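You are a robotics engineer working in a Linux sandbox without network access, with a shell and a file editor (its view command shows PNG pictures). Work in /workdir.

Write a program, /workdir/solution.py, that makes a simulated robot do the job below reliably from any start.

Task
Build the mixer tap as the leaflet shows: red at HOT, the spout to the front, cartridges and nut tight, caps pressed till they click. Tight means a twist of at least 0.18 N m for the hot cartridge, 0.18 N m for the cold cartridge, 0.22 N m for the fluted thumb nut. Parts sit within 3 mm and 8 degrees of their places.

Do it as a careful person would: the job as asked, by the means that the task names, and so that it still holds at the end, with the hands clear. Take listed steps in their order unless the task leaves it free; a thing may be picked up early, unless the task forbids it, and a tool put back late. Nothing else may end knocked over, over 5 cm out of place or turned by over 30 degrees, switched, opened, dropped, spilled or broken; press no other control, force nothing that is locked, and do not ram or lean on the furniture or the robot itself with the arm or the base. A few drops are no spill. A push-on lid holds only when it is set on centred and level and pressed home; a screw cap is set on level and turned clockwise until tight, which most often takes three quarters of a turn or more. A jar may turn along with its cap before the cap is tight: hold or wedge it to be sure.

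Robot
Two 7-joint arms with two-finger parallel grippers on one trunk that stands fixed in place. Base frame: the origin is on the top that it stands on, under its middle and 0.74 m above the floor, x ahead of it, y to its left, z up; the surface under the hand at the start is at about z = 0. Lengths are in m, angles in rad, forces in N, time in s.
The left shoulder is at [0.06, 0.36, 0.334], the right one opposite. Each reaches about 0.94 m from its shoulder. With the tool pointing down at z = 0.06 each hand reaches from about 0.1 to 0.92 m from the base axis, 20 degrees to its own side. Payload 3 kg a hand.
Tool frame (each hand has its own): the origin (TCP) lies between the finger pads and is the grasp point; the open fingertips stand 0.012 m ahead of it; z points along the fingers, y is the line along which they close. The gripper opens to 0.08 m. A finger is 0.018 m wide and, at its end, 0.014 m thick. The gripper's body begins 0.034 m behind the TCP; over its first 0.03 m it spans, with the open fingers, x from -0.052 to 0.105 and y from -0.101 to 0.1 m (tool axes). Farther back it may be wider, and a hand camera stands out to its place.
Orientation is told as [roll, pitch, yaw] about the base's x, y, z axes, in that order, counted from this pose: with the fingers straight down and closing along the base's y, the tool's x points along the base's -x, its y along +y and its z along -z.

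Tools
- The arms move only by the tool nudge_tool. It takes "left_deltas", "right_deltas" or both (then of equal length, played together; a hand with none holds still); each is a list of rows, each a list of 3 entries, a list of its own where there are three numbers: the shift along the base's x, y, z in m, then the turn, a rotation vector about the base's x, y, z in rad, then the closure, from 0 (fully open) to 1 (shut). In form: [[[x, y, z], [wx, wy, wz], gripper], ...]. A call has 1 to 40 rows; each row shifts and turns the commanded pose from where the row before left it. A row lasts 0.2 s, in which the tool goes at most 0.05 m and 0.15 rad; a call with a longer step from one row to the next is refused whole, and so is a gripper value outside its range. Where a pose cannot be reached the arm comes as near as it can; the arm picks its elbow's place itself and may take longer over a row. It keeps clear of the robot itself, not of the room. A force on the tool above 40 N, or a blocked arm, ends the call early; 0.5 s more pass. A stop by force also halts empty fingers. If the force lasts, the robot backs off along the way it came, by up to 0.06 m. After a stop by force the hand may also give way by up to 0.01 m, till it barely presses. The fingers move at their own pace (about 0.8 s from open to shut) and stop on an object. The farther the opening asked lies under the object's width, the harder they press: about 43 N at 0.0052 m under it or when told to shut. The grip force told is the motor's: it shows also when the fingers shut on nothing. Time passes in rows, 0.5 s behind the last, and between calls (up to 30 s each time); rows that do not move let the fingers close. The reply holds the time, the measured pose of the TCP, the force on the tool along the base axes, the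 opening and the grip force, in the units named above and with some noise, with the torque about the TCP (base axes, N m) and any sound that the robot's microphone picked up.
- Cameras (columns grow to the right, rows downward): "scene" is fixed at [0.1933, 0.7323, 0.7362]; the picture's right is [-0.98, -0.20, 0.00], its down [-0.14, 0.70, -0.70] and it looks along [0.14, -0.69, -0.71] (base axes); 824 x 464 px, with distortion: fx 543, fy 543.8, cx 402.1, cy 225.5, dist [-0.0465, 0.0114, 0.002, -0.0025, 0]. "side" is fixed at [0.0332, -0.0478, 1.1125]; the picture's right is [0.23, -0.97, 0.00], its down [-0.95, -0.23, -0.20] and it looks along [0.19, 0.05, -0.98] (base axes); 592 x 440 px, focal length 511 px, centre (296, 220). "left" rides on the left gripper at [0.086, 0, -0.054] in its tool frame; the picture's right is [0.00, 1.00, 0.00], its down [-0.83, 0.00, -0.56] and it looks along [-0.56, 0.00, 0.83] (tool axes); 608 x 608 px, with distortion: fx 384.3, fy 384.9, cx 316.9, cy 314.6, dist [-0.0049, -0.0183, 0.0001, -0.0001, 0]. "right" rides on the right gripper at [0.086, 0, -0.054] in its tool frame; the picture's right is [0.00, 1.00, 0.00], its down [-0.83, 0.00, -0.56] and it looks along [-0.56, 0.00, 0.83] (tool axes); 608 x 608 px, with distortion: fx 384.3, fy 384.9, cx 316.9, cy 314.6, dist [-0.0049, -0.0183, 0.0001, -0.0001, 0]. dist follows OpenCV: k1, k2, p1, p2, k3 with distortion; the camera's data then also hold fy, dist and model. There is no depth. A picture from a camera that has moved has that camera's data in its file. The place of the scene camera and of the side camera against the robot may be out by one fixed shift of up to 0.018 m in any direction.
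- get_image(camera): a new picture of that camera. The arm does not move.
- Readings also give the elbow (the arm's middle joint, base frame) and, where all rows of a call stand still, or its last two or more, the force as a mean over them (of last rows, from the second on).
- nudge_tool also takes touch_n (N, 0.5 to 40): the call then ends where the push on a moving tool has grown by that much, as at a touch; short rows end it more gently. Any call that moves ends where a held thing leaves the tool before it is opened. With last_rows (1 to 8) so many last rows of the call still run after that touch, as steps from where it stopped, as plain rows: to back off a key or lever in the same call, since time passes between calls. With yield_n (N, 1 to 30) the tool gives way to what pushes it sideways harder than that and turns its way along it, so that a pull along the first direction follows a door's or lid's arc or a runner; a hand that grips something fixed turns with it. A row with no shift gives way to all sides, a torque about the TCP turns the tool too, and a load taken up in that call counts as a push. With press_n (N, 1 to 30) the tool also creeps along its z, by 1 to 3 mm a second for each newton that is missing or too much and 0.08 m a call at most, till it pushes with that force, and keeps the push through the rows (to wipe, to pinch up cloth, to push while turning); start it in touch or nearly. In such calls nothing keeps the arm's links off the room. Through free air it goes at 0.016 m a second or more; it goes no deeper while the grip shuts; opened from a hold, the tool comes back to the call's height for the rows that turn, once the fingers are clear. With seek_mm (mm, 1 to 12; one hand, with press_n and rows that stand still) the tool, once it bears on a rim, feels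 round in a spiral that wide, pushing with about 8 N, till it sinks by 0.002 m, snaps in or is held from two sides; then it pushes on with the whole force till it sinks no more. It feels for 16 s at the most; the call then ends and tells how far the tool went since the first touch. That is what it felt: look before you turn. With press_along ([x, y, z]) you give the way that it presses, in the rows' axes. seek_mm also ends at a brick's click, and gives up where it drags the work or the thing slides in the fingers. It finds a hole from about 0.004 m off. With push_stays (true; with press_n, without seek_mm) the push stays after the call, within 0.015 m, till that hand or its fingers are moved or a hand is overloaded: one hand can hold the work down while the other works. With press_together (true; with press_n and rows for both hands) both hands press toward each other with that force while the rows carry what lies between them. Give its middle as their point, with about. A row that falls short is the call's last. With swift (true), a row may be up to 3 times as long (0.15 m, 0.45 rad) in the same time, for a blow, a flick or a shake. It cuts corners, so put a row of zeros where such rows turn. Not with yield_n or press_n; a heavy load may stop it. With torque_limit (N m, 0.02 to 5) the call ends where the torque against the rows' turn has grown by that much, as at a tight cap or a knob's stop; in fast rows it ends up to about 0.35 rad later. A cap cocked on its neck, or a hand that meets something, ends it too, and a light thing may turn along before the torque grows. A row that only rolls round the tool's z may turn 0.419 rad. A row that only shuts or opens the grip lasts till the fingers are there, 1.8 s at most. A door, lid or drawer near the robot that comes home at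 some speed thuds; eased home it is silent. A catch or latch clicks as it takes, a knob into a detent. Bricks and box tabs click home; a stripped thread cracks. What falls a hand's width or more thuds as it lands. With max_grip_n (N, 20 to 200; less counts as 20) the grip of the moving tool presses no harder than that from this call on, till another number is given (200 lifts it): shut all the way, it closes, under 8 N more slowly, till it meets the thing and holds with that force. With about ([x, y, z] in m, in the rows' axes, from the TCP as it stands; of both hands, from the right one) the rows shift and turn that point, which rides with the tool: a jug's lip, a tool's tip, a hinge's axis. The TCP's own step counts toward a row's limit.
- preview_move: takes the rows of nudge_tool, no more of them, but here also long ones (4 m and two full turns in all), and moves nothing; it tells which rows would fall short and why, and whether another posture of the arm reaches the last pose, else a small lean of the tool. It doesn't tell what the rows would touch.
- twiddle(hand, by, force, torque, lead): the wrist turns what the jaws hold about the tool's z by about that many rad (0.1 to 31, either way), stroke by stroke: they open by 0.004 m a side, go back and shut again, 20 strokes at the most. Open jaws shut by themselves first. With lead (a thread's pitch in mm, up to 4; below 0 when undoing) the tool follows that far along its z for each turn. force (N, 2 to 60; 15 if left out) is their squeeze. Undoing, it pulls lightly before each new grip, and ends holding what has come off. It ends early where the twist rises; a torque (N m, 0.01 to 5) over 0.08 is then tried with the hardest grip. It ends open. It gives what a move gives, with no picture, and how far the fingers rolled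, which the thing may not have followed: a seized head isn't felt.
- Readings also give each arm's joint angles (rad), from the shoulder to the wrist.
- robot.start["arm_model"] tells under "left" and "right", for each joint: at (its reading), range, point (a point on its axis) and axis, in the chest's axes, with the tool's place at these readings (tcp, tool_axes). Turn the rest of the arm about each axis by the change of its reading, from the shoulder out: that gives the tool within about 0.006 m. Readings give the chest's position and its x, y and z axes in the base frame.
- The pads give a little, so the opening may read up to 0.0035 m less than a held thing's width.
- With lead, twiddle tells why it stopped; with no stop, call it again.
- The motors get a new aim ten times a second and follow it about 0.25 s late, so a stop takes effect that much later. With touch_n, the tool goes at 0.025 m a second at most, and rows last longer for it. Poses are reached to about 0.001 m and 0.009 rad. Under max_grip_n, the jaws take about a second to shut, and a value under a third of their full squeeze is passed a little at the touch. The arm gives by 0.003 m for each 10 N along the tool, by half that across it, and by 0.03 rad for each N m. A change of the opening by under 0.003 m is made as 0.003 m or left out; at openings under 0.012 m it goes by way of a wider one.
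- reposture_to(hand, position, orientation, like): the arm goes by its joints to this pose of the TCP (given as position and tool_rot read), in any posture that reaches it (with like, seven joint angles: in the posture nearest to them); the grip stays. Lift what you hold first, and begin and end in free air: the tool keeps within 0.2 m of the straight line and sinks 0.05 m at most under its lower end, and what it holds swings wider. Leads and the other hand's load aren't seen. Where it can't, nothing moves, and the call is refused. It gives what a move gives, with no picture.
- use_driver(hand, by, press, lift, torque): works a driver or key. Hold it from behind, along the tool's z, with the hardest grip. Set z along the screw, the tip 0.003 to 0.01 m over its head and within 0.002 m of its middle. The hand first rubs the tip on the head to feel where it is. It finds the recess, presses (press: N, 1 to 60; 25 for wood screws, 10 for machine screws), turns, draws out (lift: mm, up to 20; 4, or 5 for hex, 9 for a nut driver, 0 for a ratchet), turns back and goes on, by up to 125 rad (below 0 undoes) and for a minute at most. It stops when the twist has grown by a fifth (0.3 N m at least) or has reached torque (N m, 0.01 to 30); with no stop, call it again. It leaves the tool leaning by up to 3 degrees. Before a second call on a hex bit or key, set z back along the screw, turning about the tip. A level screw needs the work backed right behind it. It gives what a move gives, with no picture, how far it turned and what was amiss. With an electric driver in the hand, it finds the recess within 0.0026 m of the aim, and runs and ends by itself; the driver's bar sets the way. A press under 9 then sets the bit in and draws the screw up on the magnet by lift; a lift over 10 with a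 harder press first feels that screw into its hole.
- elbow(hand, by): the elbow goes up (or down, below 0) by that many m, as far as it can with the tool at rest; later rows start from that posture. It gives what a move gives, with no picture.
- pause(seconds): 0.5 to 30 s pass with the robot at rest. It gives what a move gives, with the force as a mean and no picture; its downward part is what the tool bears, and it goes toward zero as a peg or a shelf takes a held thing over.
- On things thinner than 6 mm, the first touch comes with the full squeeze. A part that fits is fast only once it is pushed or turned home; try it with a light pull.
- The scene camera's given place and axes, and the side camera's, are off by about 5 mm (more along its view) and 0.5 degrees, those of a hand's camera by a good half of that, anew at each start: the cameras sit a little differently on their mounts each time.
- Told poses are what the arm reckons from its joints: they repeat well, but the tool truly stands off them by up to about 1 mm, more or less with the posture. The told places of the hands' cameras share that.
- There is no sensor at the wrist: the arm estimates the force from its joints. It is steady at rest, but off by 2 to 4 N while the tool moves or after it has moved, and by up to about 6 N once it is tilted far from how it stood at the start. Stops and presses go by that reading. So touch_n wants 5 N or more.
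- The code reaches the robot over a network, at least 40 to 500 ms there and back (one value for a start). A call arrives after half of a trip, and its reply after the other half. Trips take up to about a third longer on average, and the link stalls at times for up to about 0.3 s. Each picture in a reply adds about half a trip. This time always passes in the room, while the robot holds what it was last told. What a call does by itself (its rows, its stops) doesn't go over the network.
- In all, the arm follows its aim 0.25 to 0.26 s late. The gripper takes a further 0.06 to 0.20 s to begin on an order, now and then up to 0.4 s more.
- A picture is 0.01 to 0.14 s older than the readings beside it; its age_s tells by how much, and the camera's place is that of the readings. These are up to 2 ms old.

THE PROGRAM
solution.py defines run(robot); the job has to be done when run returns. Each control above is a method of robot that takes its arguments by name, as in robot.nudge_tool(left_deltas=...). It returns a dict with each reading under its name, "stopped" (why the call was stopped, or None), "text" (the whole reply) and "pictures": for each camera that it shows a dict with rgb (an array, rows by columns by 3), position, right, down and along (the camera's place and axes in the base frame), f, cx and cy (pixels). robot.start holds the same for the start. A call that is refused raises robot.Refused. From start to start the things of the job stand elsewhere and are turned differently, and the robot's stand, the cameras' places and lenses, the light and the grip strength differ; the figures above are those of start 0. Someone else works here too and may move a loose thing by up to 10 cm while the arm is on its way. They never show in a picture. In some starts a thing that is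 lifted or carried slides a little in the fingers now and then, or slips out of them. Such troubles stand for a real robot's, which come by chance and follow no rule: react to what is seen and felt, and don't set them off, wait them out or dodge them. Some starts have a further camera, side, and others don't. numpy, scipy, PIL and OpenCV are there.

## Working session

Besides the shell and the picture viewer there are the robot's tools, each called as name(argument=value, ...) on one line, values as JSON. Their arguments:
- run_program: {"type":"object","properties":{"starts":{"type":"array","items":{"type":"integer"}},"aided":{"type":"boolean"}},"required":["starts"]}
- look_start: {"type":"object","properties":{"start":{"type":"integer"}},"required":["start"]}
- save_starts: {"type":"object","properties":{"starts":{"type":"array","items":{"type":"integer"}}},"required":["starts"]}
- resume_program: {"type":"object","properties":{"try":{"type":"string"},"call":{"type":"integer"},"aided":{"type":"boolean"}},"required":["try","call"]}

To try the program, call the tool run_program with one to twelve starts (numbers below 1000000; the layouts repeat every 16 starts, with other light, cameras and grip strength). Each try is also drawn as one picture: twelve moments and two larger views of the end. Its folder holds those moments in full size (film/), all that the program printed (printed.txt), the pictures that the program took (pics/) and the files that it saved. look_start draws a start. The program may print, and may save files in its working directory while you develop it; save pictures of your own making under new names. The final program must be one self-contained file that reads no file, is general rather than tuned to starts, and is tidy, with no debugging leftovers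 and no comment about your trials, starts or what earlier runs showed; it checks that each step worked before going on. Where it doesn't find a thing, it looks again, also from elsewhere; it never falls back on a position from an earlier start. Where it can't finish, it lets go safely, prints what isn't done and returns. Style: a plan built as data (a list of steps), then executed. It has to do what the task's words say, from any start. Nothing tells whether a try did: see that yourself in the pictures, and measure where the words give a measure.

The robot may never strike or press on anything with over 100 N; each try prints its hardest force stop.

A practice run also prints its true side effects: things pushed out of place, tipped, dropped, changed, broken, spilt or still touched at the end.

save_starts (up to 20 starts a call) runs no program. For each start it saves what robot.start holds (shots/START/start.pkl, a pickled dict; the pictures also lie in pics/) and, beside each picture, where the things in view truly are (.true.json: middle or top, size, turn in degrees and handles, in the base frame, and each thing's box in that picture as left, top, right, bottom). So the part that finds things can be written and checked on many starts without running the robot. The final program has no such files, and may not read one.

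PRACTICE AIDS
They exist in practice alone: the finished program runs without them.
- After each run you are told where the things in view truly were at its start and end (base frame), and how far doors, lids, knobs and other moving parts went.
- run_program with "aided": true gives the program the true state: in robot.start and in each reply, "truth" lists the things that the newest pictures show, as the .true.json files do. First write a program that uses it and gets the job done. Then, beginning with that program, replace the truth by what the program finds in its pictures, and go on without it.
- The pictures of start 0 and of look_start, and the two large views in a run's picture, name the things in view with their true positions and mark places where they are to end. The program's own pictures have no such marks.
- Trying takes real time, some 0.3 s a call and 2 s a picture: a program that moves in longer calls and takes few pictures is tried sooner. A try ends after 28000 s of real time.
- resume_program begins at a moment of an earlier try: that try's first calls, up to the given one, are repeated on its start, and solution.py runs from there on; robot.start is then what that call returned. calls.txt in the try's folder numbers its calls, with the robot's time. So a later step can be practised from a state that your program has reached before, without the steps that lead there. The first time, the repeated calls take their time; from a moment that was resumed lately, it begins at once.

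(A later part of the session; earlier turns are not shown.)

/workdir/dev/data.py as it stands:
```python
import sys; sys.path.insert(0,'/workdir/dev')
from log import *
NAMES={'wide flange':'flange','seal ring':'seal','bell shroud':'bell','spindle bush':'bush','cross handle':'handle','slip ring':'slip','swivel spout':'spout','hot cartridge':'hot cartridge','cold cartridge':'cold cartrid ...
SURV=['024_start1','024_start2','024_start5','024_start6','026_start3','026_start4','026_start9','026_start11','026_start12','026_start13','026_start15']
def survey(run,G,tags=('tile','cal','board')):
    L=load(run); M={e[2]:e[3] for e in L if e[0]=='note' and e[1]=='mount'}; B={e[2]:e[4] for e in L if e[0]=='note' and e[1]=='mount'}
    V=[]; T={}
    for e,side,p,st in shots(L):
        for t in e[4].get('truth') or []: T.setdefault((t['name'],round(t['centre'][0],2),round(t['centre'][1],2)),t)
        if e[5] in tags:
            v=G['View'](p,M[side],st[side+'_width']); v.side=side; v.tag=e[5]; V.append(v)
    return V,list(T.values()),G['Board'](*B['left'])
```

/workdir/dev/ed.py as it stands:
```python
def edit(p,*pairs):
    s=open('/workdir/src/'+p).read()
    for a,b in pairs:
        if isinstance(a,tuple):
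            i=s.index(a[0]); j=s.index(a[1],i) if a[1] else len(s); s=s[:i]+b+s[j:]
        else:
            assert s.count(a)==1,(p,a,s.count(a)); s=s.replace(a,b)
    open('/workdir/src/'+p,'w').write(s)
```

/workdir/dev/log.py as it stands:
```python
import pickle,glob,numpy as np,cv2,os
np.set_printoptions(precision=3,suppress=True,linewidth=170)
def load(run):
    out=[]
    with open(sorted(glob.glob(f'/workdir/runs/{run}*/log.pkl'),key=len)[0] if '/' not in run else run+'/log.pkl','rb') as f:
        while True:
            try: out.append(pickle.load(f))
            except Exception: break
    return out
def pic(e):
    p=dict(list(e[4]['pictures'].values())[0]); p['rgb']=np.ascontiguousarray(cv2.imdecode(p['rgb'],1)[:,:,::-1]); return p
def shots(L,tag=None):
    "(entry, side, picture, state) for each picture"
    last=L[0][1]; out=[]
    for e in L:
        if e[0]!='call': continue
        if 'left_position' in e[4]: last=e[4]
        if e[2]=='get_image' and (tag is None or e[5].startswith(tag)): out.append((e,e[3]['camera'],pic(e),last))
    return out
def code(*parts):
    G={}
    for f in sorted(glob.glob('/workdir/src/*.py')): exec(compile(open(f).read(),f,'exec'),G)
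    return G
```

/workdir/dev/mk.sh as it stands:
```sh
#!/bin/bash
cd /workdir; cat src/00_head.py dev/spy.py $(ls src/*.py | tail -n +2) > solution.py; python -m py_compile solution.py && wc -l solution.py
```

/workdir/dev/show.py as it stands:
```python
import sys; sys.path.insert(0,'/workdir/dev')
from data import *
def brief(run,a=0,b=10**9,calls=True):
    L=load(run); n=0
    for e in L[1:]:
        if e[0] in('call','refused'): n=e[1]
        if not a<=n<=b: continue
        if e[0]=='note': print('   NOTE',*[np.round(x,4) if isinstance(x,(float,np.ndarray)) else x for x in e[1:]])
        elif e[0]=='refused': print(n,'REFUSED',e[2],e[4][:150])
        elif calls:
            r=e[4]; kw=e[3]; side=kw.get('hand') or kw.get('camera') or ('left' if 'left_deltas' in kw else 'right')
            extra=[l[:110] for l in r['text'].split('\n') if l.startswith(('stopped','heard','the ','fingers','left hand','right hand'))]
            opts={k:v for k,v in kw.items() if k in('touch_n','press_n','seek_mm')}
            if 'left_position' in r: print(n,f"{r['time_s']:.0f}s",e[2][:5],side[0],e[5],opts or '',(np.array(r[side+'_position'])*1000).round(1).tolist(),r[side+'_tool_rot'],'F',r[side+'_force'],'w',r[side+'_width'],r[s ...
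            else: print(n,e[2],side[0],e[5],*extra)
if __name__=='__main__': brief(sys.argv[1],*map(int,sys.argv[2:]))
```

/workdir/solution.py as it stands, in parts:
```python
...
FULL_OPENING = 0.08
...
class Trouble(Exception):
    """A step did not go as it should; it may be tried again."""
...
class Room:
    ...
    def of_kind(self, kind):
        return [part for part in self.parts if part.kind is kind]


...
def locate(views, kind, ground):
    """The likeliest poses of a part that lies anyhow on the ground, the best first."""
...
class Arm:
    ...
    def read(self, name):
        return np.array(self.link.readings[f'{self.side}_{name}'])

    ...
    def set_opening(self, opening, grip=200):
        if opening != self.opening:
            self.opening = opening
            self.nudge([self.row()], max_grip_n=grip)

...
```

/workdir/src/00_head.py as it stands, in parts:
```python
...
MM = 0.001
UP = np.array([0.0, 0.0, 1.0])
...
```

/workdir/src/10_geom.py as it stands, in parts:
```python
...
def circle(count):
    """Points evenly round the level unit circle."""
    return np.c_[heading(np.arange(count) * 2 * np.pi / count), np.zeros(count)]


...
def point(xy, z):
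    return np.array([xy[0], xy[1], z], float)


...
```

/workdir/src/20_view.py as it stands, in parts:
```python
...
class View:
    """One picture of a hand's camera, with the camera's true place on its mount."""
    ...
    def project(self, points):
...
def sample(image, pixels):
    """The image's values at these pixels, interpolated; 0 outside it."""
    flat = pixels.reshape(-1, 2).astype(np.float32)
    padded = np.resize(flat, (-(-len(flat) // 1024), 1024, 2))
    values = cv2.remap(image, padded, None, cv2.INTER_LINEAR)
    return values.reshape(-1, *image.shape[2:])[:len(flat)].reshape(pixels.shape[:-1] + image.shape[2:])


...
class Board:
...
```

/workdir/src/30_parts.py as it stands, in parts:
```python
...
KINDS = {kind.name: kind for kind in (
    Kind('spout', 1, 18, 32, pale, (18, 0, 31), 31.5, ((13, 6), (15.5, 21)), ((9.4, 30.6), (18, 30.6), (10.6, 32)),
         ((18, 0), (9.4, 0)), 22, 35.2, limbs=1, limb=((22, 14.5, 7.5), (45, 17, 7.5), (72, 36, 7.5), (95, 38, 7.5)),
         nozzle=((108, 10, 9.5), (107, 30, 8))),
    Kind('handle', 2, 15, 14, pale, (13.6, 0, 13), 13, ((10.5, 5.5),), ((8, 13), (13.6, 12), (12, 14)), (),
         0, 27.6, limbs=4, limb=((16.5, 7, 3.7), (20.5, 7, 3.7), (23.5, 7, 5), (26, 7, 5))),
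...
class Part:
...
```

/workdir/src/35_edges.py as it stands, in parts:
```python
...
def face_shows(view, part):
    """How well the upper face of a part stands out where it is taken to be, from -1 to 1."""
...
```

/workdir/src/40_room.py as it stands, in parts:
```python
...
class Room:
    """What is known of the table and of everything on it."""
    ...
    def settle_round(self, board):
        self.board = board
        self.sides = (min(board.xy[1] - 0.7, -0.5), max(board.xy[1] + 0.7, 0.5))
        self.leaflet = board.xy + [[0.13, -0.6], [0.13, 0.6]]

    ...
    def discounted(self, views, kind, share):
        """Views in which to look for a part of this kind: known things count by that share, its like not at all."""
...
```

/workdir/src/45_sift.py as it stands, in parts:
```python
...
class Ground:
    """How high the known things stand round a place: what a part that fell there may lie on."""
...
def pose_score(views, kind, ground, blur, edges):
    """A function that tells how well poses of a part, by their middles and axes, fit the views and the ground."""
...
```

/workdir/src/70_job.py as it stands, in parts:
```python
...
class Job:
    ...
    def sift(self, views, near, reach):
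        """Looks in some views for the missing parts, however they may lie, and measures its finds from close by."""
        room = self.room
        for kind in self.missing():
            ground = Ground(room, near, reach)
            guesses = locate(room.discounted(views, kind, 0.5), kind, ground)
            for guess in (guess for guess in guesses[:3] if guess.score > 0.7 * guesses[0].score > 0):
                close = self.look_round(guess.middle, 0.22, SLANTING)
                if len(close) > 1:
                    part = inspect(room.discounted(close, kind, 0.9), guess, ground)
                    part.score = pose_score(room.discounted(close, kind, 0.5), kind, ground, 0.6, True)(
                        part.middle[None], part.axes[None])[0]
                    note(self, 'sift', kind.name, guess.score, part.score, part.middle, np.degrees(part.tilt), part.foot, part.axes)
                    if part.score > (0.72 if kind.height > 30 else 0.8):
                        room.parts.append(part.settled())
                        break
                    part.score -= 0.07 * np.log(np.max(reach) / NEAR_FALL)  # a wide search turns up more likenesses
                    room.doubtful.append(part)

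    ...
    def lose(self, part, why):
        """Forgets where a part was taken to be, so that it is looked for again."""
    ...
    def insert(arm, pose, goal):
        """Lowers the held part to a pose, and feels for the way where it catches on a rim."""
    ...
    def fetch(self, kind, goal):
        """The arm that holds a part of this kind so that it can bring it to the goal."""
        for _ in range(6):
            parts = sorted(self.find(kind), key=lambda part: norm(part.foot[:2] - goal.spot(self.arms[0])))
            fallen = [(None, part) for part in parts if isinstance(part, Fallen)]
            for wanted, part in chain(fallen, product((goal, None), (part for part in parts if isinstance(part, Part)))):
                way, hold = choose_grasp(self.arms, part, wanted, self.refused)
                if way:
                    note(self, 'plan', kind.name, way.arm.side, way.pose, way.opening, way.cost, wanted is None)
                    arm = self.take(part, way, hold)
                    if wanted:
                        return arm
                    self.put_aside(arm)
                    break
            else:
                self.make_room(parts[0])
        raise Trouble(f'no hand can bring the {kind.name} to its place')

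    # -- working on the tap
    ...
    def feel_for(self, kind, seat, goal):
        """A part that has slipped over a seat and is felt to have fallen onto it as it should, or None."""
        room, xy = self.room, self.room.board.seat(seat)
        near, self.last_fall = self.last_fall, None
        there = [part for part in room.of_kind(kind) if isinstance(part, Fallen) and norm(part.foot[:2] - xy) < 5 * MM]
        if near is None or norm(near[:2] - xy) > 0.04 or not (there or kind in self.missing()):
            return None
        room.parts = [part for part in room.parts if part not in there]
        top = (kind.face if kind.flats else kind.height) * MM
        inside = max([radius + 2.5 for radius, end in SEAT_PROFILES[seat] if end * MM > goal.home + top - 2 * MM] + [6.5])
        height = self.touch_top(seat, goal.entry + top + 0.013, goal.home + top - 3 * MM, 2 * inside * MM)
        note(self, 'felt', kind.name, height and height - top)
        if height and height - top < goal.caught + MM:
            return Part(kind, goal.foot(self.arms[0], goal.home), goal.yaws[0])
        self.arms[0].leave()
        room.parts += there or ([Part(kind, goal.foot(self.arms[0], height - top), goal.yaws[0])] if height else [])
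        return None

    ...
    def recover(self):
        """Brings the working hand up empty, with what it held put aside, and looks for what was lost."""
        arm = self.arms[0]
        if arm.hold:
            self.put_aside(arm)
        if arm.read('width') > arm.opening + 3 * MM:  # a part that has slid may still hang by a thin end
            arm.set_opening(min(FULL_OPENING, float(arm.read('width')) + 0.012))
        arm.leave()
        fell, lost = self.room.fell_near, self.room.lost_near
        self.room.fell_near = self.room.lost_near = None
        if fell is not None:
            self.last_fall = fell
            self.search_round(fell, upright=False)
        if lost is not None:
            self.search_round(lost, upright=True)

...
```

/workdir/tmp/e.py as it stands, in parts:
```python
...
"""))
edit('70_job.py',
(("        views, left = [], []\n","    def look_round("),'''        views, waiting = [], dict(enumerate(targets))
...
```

```bash
cd /workdir; python dev/show.py 038_start9 201 209 | cut -c1-260; python dev/show.py 038_start13 147 153 | cut -c1-260; grep -n "^def dark" -B22 -A22 src/20_view.py
```

```text
201 454s nudge l pre cold cartridge  [248.1, -251.4, 77.4] [-0.002, -0.002, -2.147] F [-0.9, -0.6, 0.6] w 0.0495 0.1
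202 457s nudge l pre cold cartridge {'touch_n': 6} [248.5, -251.2, 31.7] [-0.002, -0.002, -2.145] F [0.3, -1.1, 1.7] w 0.0495 0.2
203 459s nudge l pre cold cartridge  [248.5, -251.1, 31.4] [-0.002, -0.002, -2.145] F [0.6, -1.2, 1.7] w 0.0247 24.7
204 preview_move l carry cold cartridge
205 465s nudge l carry cold cartridge  [369.4, -8.4, 81.8] [-0.002, 0.002, -1.747] F [-1.2, -1.8, 0.6] w 0.0247 25.0
206 467s nudge l insert cold cartridge {'touch_n': 6} [370.2, -8.1, 72.8] [0.002, 0.002, -1.745] F [-1.2, 0.4, 0.3] w 0.0247 24.5 stopped in row 7 (left hand): the force on the tool passed its limit at 40 N (the readings are from after the 
207 469s nudge l insert cold cartridge {'touch_n': 9} [370.2, -7.8, 71.4] [0.002, 0.004, -1.745] F [-0.5, -0.3, 0.7] w 0.0247 24.7 stopped in row 3 (left hand): the force on the tool changed by as much as was asked; the commanded pose now li
   NOTE in cold cartridge 0.046 0.045
208 470s nudge l insert cold cartridge  [370.1, -7.8, 71.3] [0.002, 0.004, -1.745] F [-0.7, -0.3, 0.8] w 0.0366 0.0
209 472s nudge l insert cold cartridge  [369.6, -7.7, 110.4] [0.002, 0.004, -1.745] F [0.3, -0.9, 0.2] w 0.0366 0.1
147 get_image l pre seal
   NOTE pre seal [0.571 0.111 0.   ] -2.5247 [0.57  0.111 0.   ] -2.5247 0.3683 0.6131
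148 279s nudge l pre seal  [570.1, 110.7, 43.5] [-0.002, 0.002, 2.977] F [1.6, -0.6, 1.1] w 0.0499 0.0
149 282s nudge l pre seal {'touch_n': 6} [569.9, 110.5, 13.6] [-0.002, 0.004, 2.977] F [1.4, 1.5, 0.4] w 0.0499 0.0
150 284s nudge l pre seal  [570.2, 110.5, 13.9] [-0.001, 0.003, 2.969] F [0.6, 0.9, -0.6] w 0.0136 18.5
   NOTE high seal
151 286s nudge l carry seal  [569.8, 110.4, 68.2] [-0.002, 0.003, 2.974] F [1.9, -0.5, -0.9] w 0.0021 18.5
   NOTE trouble set the seal on the cold seat the seal slipped out of the left hand
   NOTE step set the seal on the cold seat
152 288s nudge l carry seal  [569.8, 111.1, 160.5] [0.0, -0.002, 2.974] F [0.2, -1.7, -1.0] w 0.0021 18.3
153 292s repos l tile  [584.9, 103.3, 249.9] [0.002, 0.501, -0.457] F [-0.6, -1.2, -0.5] w 0.0021 18.2
99-    def value_at(self, values, xy):
100-        return sample(values, ((xy - self.xy[0, 0]) / self.step)[..., ::-1])
101-
102-    def peaks(self, values, apart, count):
103-        """The highest local maxima above 0, as pairs of a value and a place."""
104-        found = np.argwhere((values == maximum_filter(values, int(apart / self.step))) & (values > 0))
105-        found = found[np.argsort(-values[tuple(found.T)])[:count]]
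106-        return [(float(values[i, j]), self.xy[i, j].astype(float)) for i, j in found]
107-
108-
109-def red(tones):
110-    return tones[..., 0] - np.maximum(tones[..., 1], tones[..., 2])
111-
112-
113-def blue(tones):
114-    return tones[..., 2] - np.maximum(tones[..., 0], tones[..., 1])
115-
116-
117-def pale(tones):
118-    return 2 * np.minimum(tones[..., 0], tones[..., 2]) - tones[..., 1]
119-
120-
121:def dark(tones):
122-    return -np.maximum(tones[..., 0], tones[..., 1])
123-
124-
125-def golden(tones):
126-    return np.minimum(tones[..., 0], tones[..., 1]) - tones[..., 2]
127-
128-
129-def brown(tones):
130-    return np.minimum(2 * (tones[..., 0] - tones[..., 1]), 2 * (tones[..., 1] - tones[..., 2]))
131-
132-
133-# ---------------------------------------------------------------- the board
134-
135-@dataclass(frozen=True, eq=False)
136-class Board:
137-    xy: np.ndarray
138-    yaw: float
139-
140-    def place(self, local):
141-        return np.asarray(local) @ turn(UP, self.yaw).T + point(self.xy, 0)
142-
143-    def seat(self, name):
```

```bash
cd /workdir; sed -n 1,82p src/20_view.py; cat dev/data.py | head -5
```

```text
# ---------------------------------------------------------------- pictures

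class View:
    """One picture of a hand's camera, with the camera's true place on its mount."""

    def __init__(self, picture, mount, opening):
        self.rgb = picture['rgb']
        self.opening = opening
        self.focal = float(picture['f']), float(picture.get('fy', picture['f']))
        self.centre = float(picture['cx']), float(picture['cy'])
        self.lens = [float(k) for k in picture.get('dist', [0] * 5)]
        told = np.array([picture['right'], picture['down'], picture['along']]).T
        self.told_axes = Rotation.from_matrix(told).as_matrix()
        self.told_origin = np.array(picture['position'])
        self.tinted = lru_cache(None)(lambda tint: np.ascontiguousarray(tint(self.tones)))
        self.remount(mount)

    def remount(self, mount):
        self.origin = self.told_origin + self.told_axes @ mount[:3]
        self.axes = self.told_axes @ Rotation.from_rotvec(mount[3:]).as_matrix()

    def from_tool(self, points):
        """Points given in the tool's frame, in the base frame."""
        camera = np.array([[0, 1, 0], np.cross(CAMERA_ALONG, [0, 1, 0]), CAMERA_ALONG])
        return self.told_origin + (points - CAMERA_AT) @ (self.told_axes @ camera).T

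    @cached_property
    def tones(self):
        """The colours, balanced on the white of the fingers and scaled so that a middling one is 1."""
        tones = cv2.GaussianBlur(np.sqrt(self.rgb.astype(np.float32) / 255), (0, 0), 0.6)
        aside = self.opening / 2 + np.array([17, 19, 21]) * MM
        white = np.median(sample(tones, self.project(self.from_tool(
            grid([8 * MM], np.r_[aside, -aside], np.array([-24, -22, -20]) * MM)))), 0)
        balance = np.clip(white / max(white[1], 1e-3), 0.88, 1.08)
        return tones / (balance * np.median(tones[::4, ::4, 1])).astype(np.float32)

    @cached_property
    def slopes(self):
        return [cv2.Sobel(self.tones, cv2.CV_32F, *order, ksize=3) / 8 for order in ((1, 0), (0, 1))]

    @cached_property
    def unhidden(self):
        """1 where the picture shows the room, 0 on the fingers and along the edge."""
        mask = np.zeros(self.rgb.shape[:2], np.uint8)
        mask[3:-3, 3:-3] = 1
        for box in finger_boxes(self.opening):
            outline = self.project(self.from_tool(grid(*np.reshape(box, (3, 2)))))
            cv2.fillConvexPoly(mask, cv2.convexHull(outline.astype(np.int32)), 0)
        return mask.astype(np.float32)

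    def veiled(self, posts, share):
        """The same view, in which what stands in these solids counts only by that share."""
        view, veil = copy(self), np.ones_like(self.unhidden)
        for *ends, radius, top in posts:
            corners = [point(xy, z) + (radius + MM) * circle(12) for xy in np.reshape(ends, (2, 2)) for z in (0, top)]
            cv2.fillConvexPoly(veil, cv2.convexHull(self.project(np.vstack(corners)).astype(np.int32)), share)
        view.unhidden = self.unhidden * veil
        return view

    def project(self, points):
        local = (points - self.origin.astype(points.dtype)) @ self.axes.astype(points.dtype)
        depth = np.maximum(local[..., 2], 1e-3)
        x, y = np.clip(local[..., 0] / depth, -1.3, 1.3), np.clip(local[..., 1] / depth, -1.3, 1.3)
        k1, k2, p1, p2, k3 = self.lens
        r2 = x * x + y * y
        scale = 1 + r2 * (k1 + r2 * (k2 + r2 * k3))
        u = x * scale + 2 * p1 * x * y + p2 * (r2 + 2 * x * x)
        v = y * scale + 2 * p2 * x * y + p1 * (r2 + 2 * y * y)
        return np.stack([u * self.focal[0] + self.centre[0], v * self.focal[1] + self.centre[1]], -1)

    def sees(self, points):
        return sample(self.unhidden, self.project(points)) > 0.99


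def sample(image, pixels):
    """The image's values at these pixels, interpolated; 0 outside it."""
    flat = pixels.reshape(-1, 2).astype(np.float32)
    padded = np.resize(flat, (-(-len(flat) // 1024), 1024, 2))
    values = cv2.remap(image, padded, None, cv2.INTER_LINEAR)
    return values.reshape(-1, *image.shape[2:])[:len(flat)].reshape(pixels.shape[:-1] + image.shape[2:])


import sys; sys.path.insert(0,'/workdir/dev')
from log import *
NAMES={'wide flange':'flange','seal ring':'seal','bell shroud':'bell','spindle bush':'bush','cross handle':'handle','slip ring':'slip','swivel spout':'spout','hot cartridge':'hot cartridge','cold cartridge':'cold cartridge','index cap':'cap','fluted thumb nut':'nut'}
SURV=['024_start1','024_start2','024_start5','024_start6','026_start3','026_start4','026_start9','026_start11','026_start12','026_start13','026_start15']
def survey(run,G,tags=('tile','cal','board')):
```

```bash
cd /workdir; cat > tmp/t7.py <<'E'
import sys; sys.path.insert(0,'/workdir/dev')
from data import *
G=code(); globals().update(G)
import glob
for d in sorted(glob.glob('/workdir/runs/030_start*'))+sorted(glob.glob('/workdir/runs/038_start*')):
    run=os.path.basename(d); L=load(run); M={e[2]:e[3] for e in L if e[0]=='note' and e[1]=='mount'}
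    S={e[1]:(side,p,st) for e,side,p,st in shots(L,'pre')}; n=0; out=[]
    for e in L:
        if e[0]=='call': n=e[1]
        if e[0]=='note' and e[1]=='pre' and e[2] in('seal','blue cap','red cap') and e[8]>0.5:
            side,p,st=S[n]; v=View(p,M[side],st[side+'_width']); k=KINDS[e[2]]
            t=np.median(sample(v.tones,v.project(e[5]+MM*(k.bands[0][0]*circle(24)+k.face*UP))),0)
            tb=np.median(sample(v.tones,v.project(point(e[5],0)+MM*(25*circle(24)))),0)
            out.append(f"{e[2][:4]} {t.round(2)}"+(f" table {tb.round(2)}" if e[2]=='blue cap' else ''))
    print(run,*out)
E
python tmp/t7.py
```

```text
030_start0 seal [0.67 0.66 0.66] seal [0.65 0.65 0.64] red  [1.33 0.77 0.78] blue [0.78 0.98 1.43] table [0.96 1.05 1.03]
030_start10 seal [0.6  0.61 0.58] seal [0.62 0.6  0.6 ] red  [1.49 0.9  0.91] blue [0.77 0.94 1.33] table [0.89 0.98 0.97]
030_start11 seal [0.62 0.59 0.57] seal [0.67 0.66 0.65] red  [1.41 0.73 0.7 ] blue [0.76 1.   1.4 ] table [0.87 0.99 0.93]
030_start12 seal [0.62 0.6  0.59] seal [0.75 0.73 0.72] red  [1.51 0.78 0.72] blue [0.79 0.99 1.43] table [0.91 1.   0.97]
030_start13 seal [0.63 0.62 0.6 ] seal [0.61 0.6  0.58] seal [0.6  0.61 0.57] seal [0.59 0.58 0.56] seal [0.61 0.6  0.57]
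030_start14 seal [0.67 0.66 0.64] seal [0.73 0.71 0.73] red  [1.4  0.71 0.66] blue [0.72 0.97 1.41] table [0.88 0.99 0.94]
030_start15 seal [0.62 0.6  0.58] seal [0.7  0.68 0.66] red  [1.48 0.77 0.73] blue [0.82 1.03 1.48] table [1.03 1.1  1.1 ]
030_start2
030_start5 seal [0.72 0.71 0.69] seal [0.57 0.56 0.55] red  [1.39 0.77 0.78] blue [0.75 0.97 1.4 ] table [0.9  0.98 0.94]
030_start9 seal [0.55 0.54 0.51] seal [0.74 0.72 0.73] red  [1.55 0.91 0.91] blue [0.79 1.02 1.49] table [0.97 1.06 1.04] blue [0.8  1.01 1.46] table [1.07 1.15 1.16]
038_start0 seal [0.53 0.52 0.48] seal [0.65 0.63 0.62]
038_start13 seal [0.63 0.62 0.6 ] seal [0.7  0.69 0.69] seal [0.79 0.79 0.8 ]
038_start3 seal [0.73 0.71 0.7 ] seal [0.78 0.76 0.78] seal [0.67 0.67 0.67]
038_start7 seal [0.63 0.62 0.59] seal [0.75 0.75 0.8 ] seal [0.61 0.58 0.56]
038_start9 seal [0.61 0.59 0.57] seal [0.68 0.66 0.67]
```

```bash
cd /workdir; cat dev/evalfall.py | head -40; cat dev/resift.py; cat dev/sifts.py
```

```text
import sys,time; sys.path.insert(0,'/workdir/dev')
from cases import *
from multiprocessing import Pool
cv2.setNumThreads(1)
G=code(); C=pickle.load(open('/workdir/tmp/cases.pkl','rb'))
def mid(p):
    h=p.foot+p.kind.hull()@p.axes.T
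    return (h.min(0)+h.max(0))/2
def one(i):
    f=C[i]; kind=G['KINDS'][f['kind']]; t=f['truth']; t0=time.time()
    room=room_of(G,f); ground=G['Ground'](room,f['foot'],0.22)
    V=views(G,f,'close'); W=views(G,f,'wide')
    found=G['locate'](room.discounted(W[:1]+V[1:] if len(V)==3 else W,kind,0.5),kind,ground); t1=time.time()
    lim=25 if kind.limbs==1 else 12
    s=f"{i:3d} {f['run'][9:]:>2} {f['kind']:14} z{t['foot_top_z'][0]*1e3:3.0f} t{t['tilt']:3d} |"; best=None; D=room.discounted(V,kind,0.9); D2=room.discounted(V,kind,0.5); out=[]
    for p in found[:3]:
        q=G['inspect'](D,p,ground); e=np.linalg.norm(mid(q)-t['centre'])*1e3
        u=0; q.score=G['pose_score'](D2,kind,ground,0.6,True)(np.float32(q.middle)[None],q.axes[None])[0]
        if e<lim and best is None:
            best=q; dt=np.degrees(q.tilt)-t['tilt']
            if not kind.under: dt=min(dt,180-np.degrees(q.tilt)-t['tilt'],key=abs)
            s+=f" [{p.score:.2f}>{u:.2f}/{q.score:.2f} e{e:4.1f} dt{dt:3.0f}{' BAD' if abs(dt)>10 else ''}]"
        elif e>=lim: s+=f" {p.score:.2f}>{u:.2f}/{q.score:.2f}"; out.append(q.score)
    if best is None: s+=' MISS'
    elif best.score<max(out+[0]): s+=' BEATEN'
    return s, [(p.foot,p.axes,p.score) for p in found], best and (best.foot,best.axes,best.score)
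if __name__=='__main__':
    a=sys.argv[1] if len(sys.argv)>1 else ''
    I=[int(x) for x in a.split(',')] if a[:1].isdigit() else [i for i,f in enumerate(C) if f['truth'] and any(k in f['kind'] for k in a.split(','))]
    if len(sys.argv)>2: I=[i for i in I if C[i]['truth']['tilt'] not in(0,180) or C[i]['truth']['foot_top_z'][0]>0.002 or i%4==0]
    I.sort(key=lambda i:C[i]['kind'].split()[-1]); R={}
    with Pool(2) as P:
        for i,(s,found,best) in zip(I,P.imap(one,I)): print(s,flush=True); R[i]=found,best
    pickle.dump(R,open('/workdir/tmp/evalfall.pkl','wb'))
import sys; sys.path.insert(0,'/workdir/dev')
from log import *
from data import NAMES
from multiprocessing import Pool
cv2.setNumThreads(1)
G=code(); globals().update(G)
def items(run,name):
    L=load(run); mount={}; pics=[]; st=L[0][1]; n=0
    sh=[np.array(st['arm_model'][s]['point'][1])+st['chest position'] for s in('left','right')]
    for e in L[1:]:
        if e[0]=='call':
            n=e[1]
            if 'left_position' in e[4]: st=e[4]
            if e[2]=='get_image': pics=pics[-2:]+[(e,st[e[3]['camera']+'_width'])]
        if e[0]=='note' and e[1]=='mount': mount[e[2]]=e[3]; B=e[4]
        if e[0]=='note' and e[1]=='sift' and name in e[2] and e[4]>0.75: yield run,n,e,pics,dict(mount),B,sh
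def views_of(pics,mount): return [View(pic(p),mount[p[3]['camera']],w) for p,w in pics]
def one(it):
    run,n,e,pics,mount,B,sh=it; kind=KINDS[e[2]]
    room=Room((-1,1),None); room.settle_round(Board(*B)); room.leaflet=room.leaflet+[0.3,0]; room.shoulders=sh
    T=[t for t in pics[-1][0][4]['truth'] if NAMES.get(t['name'],'').split()[-1:]==e[2].split()[-1:]]
    if not T: return None
    t=min(T,key=lambda t:norm(t['centre']-e[5]))
    if t['tilt'] not in(0,180) or t['foot_top_z'][0]>0.002: return None
    V=views_of(pics,mount); ground=Ground(room,e[5],0.1); score=pose_score(V,kind,ground,0.6,True)
    f=[level_fit(score,kind,e[5],turn(UP,bearing(e[8][:,0]))@turn([1,0,0],flip),True) for flip in(0,np.pi)]
    d=(f[0].score-f[1].score)*(1 if t['tilt']==0 else -1)
    return f"{run[2:]}/{n} {e[2]} t{t['tilt']} was {e[6]:.0f}: {f[0].score:.2f} {f[1].score:.2f} margin {d:+.2f}"
if __name__=='__main__':
    I=[it for pat in sys.argv[2:] for r in sorted(glob.glob(f'/workdir/runs/{pat}*')) for it in items(r.split('/')[-1],sys.argv[1])]
    with Pool(2) as P:
        for s in P.imap(one,I):
            if s: print(s)
import sys; sys.path.insert(0,'/workdir/dev')
from log import *
from data import NAMES
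from collections import defaultdict
S=defaultdict(lambda:([],[]))
for pat in sys.argv[1:]:
  for r in sorted(glob.glob(f'/workdir/runs/{pat}*')):
    T=[]
    for e in load(r)[1:]:
        if e[0]=='call' and e[4].get('truth'): T=e[4]['truth']
        if e[0]=='note' and e[1]=='sift':
            k=e[2].split()[-1]; c=[t for t in T if NAMES.get(t['name'],'').split()[-1:]==[k]]
            if not c or k in('nut','ring') or e[2]=='blue cap': continue
            d=min(np.linalg.norm(np.subtract(t['centre'],e[5])[:2]) for t in c)
            S[k][int(d>(0.06 if k=='spout' else 0.012))].append(round(float(e[4]),2))
for k,(a,b) in S.items(): print(k,'true',sorted(a)[:14],len(a),'\n    false',sorted(b)[::-1][:10],len(b))
```

```bash
cd /workdir; cat > tmp/t8.py <<'E'
import sys; sys.path.insert(0,'/workdir/dev')
from data import *
G=code(); globals().update(G)
import glob
T0=lambda t:-np.maximum(t[...,0],t[...,1]); T1=lambda t:-t.max(-1); T2=lambda t:t.min(-1)-2*t.max(-1); T3=lambda t:-np.maximum(np.maximum(t[...,0],t[...,1]),3*np.maximum(t[...,2],t[...,0])-2*t[...,1]-0.15)
KS=[replace(KINDS['seal'],tint=t) for t in (T0,T1,T2,T3)]
tr,fa,pre=[],[],[]
for d in sorted(glob.glob('/workdir/runs/03[3-8]_start*')):
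    run=os.path.basename(d)
    try: L=load(run)
    except Exception: continue
    mount={}; pics=[]; st=L[0][1]; T=[]
    sh=[np.array(st['arm_model'][s]['point'][1])+st['chest position'] for s in('left','right')]
    for e in L[1:]:
        if e[0]=='call':
            if 'left_position' in e[4]: st=e[4]
            if e[2]=='get_image': pics=pics[-2:]+[(e,st[e[3]['camera']+'_width'])]; T=e[4].get('truth') or []
        if e[0]=='note' and e[1]=='mount': mount[e[2]]=e[3]; B=e[4]
        if e[0]=='note' and e[1]=='pre' and e[2]=='seal' and e[8]>0.3:
            p,w=pics[-1]; v=View(pic(p),mount[p[3]['camera']],w); pre.append([face_shows(v,Part(k,e[5])) for k in KS])
        if e[0]=='note' and e[1]=='sift' and e[2]=='seal' and len(e)>8 and not (run=='038_start13' and pics[-1][0][1]>330):
            c=[t for t in T if t['name']=='seal ring']; dd=min([norm(np.subtract(t['centre'],e[5])) for t in c]+[1])
            room=Room((-1,1),None); room.settle_round(Board(*B)); room.leaflet=room.leaflet+[0.3,0]; room.shoulders=sh
            V=[View(pic(p),mount[p[3]['camera']],w) for p,w in pics]; g=Ground(room,e[5],0.05)
            s=[float(pose_score(room.discounted(V,k,0.5),k,g,0.6,True)(e[5][None],e[8][None])[0]) for k in KS]
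            (tr if dd<0.01 else fa).append(s)
tr,fa,pre=map(np.array,(tr,fa,pre))
for i in range(4): print(i,'true',np.sort(tr[:,i])[:14].round(2),'\n  false',np.sort(fa[:,i])[::-1][:14].round(2),'\n  pre',np.sort(pre[:,i])[:8].round(2))
print(len(tr),len(fa))
E
OMP_NUM_THREADS=1 python tmp/t8.py
```

```text
0 true [0.66 0.67 0.67 0.71 0.73 0.74 0.74 0.75 0.76 0.76 0.76 0.76 0.77 0.77] 
  false [0.89 0.87 0.86 0.86 0.85 0.85 0.84 0.83 0.82 0.82 0.81 0.79 0.79 0.78] 
  pre [0.33 0.38 0.54 0.61 0.62 0.68 0.69 0.77]
1 true [0.66 0.67 0.67 0.7  0.73 0.74 0.74 0.74 0.75 0.76 0.76 0.76 0.77 0.77] 
  false [0.89 0.87 0.86 0.86 0.86 0.85 0.85 0.85 0.85 0.84 0.83 0.82 0.82 0.82] 
  pre [0.31 0.32 0.46 0.6  0.62 0.67 0.69 0.77]
2 true [0.67 0.67 0.68 0.71 0.74 0.74 0.77 0.78 0.78 0.78 0.79 0.79 0.8  0.8 ] 
  false [0.87 0.85 0.85 0.85 0.85 0.84 0.84 0.83 0.82 0.81 0.81 0.81 0.81 0.8 ] 
  pre [0.37 0.54 0.63 0.63 0.72 0.85 0.87 0.87]
3 true [0.66 0.67 0.67 0.71 0.73 0.74 0.75 0.76 0.76 0.76 0.77 0.77 0.77 0.77] 
  false [0.89 0.84 0.83 0.83 0.83 0.82 0.82 0.82 0.82 0.82 0.8  0.8  0.8  0.8 ] 
  pre [0.37 0.45 0.52 0.61 0.62 0.68 0.69 0.77]
60 54
```

```bash
cd /workdir; sed -i 's/            (tr if dd<0.01 else fa).append(s)/            (tr if dd<0.01 else fa).append(s)\n            if dd>0.01 and max(s)>0.76: t=min(T,key=lambda t:norm(np.subtract(t["centre"],e[5]))); print(run,pics[-1][0][1],round(e[4],2),np.round(s,2),(e[5]*1e3).round(),round(e[6]),t["name"],round(norm(np.subtract(t["centre"],e[5]))*1e3))/' tmp/t8.py; OMP_NUM_THREADS=1 python tmp/t8.py | grep start
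```

```text
035_start2 244 0.63 [0.77 0.77 0.81 0.79] [309. 176.   1.] 0 index cap 5
035_start2 251 0.65 [0.78 0.84 0.81 0.82] [ 506. -322.    9.] 6 cross handle 122
035_start2 275 0.66 [0.79 0.85 0.82 0.82] [ 506. -322.    9.] 9 cross handle 122
037_start13 80 0.61 [0.83 0.83 0.8  0.8 ] [365.  59.   8.] 3 index cap 2
037_start13 120 0.63 [0.89 0.89 0.87 0.89] [521. -65.   9.] 0 wide flange 4
037_start3 218 0.54 [0.72 0.8  0.77 0.77] [ 318. -177.    9.] 9 bell shroud 171
037_start9 80 0.69 [0.85 0.85 0.85 0.83] [445. 304.   9.] 6 index cap 3
037_start9 157 0.64 [0.79 0.86 0.83 0.83] [ 431. -132.    9.] 6 spindle bush 61
038_start13 164 0.61 [0.82 0.82 0.81 0.8 ] [365.  59.   8.] 4 index cap 2
038_start13 194 0.6 [0.81 0.81 0.8  0.79] [365.  59.   9.] 9 index cap 3
038_start13 201 0.63 [0.76 0.81 0.79 0.8 ] [ 439. -495.    9.] 3 cold cartridge 241
038_start13 224 0.61 [0.82 0.82 0.81 0.79] [365.  59.   8.] 4 index cap 2
038_start13 231 0.63 [0.76 0.81 0.78 0.79] [ 439. -495.    9.] 4 cold cartridge 242
038_start13 264 0.86 [0.86 0.86 0.85 0.83] [470. 200.   8.] 9 index cap 3
038_start13 290 0.85 [0.85 0.85 0.84 0.82] [470. 200.   9.] 8 index cap 3
038_start13 316 0.86 [0.86 0.86 0.85 0.84] [470. 199.   8.] 5 index cap 3
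038_start3 215 0.57 [0.73 0.82 0.79 0.8 ] [ 318. -177.    9.] 5 bell shroud 171
038_start3 222 0.68 [0.84 0.85 0.84 0.82] [537. 289.   9.] 8 index cap 3
038_start7 188 0.7 [0.87 0.87 0.85 0.82] [410. 292.   8.] 13 index cap 2
```

```bash
cd /workdir; python - <<'E'
import sys; sys.path.insert(0,'dev')
from ed import edit
edit('70_job.py',("""        if arm.read('width') > arm.opening + 3 * MM:  # a part that has slid may still hang by a thin end
            arm.set_opening(min(FULL_OPENING, float(arm.read('width')) + 0.012))
""","""        if arm.read('grip_force') > 8 and arm.read('width') > 0.5 * MM:  # what has slid may still hang in the jaws
            arm.set_opening(min(FULL_OPENING, float(arm.read('width')) + 0.015))
"""),
("""            guesses = locate(room.discounted(views, kind, 0.5), kind, ground)
""","""            guesses = [guess for guess in locate(room.discounted(views, kind, 0.5), kind, ground)
                       if all(norm((guess.middle - known.foot)[:2]) > 7 * MM for known in room.parts)]
"""),
("""        raise Trouble(f'no hand can bring the {kind.name} to its place')
""","""        for part in self.room.of_kind(kind):
            if isinstance(part, Fallen):
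                self.room.mirages.append(part)
                self.lose(part, f'what looks like the {kind.name} does not come to stand')
        raise Trouble(f'no hand can bring the {kind.name} to its place')
"""),
("if height and height - top < goal.caught + MM:","if height and height - top < (goal.caught + MM if goal.push else goal.home + 2.5 * MM):"))
E
bash dev/mk.sh; cat dev/inject.py >> solution.py; echo "Butter.P=0.2" >> solution.py
```

```text
2389 solution.py
```

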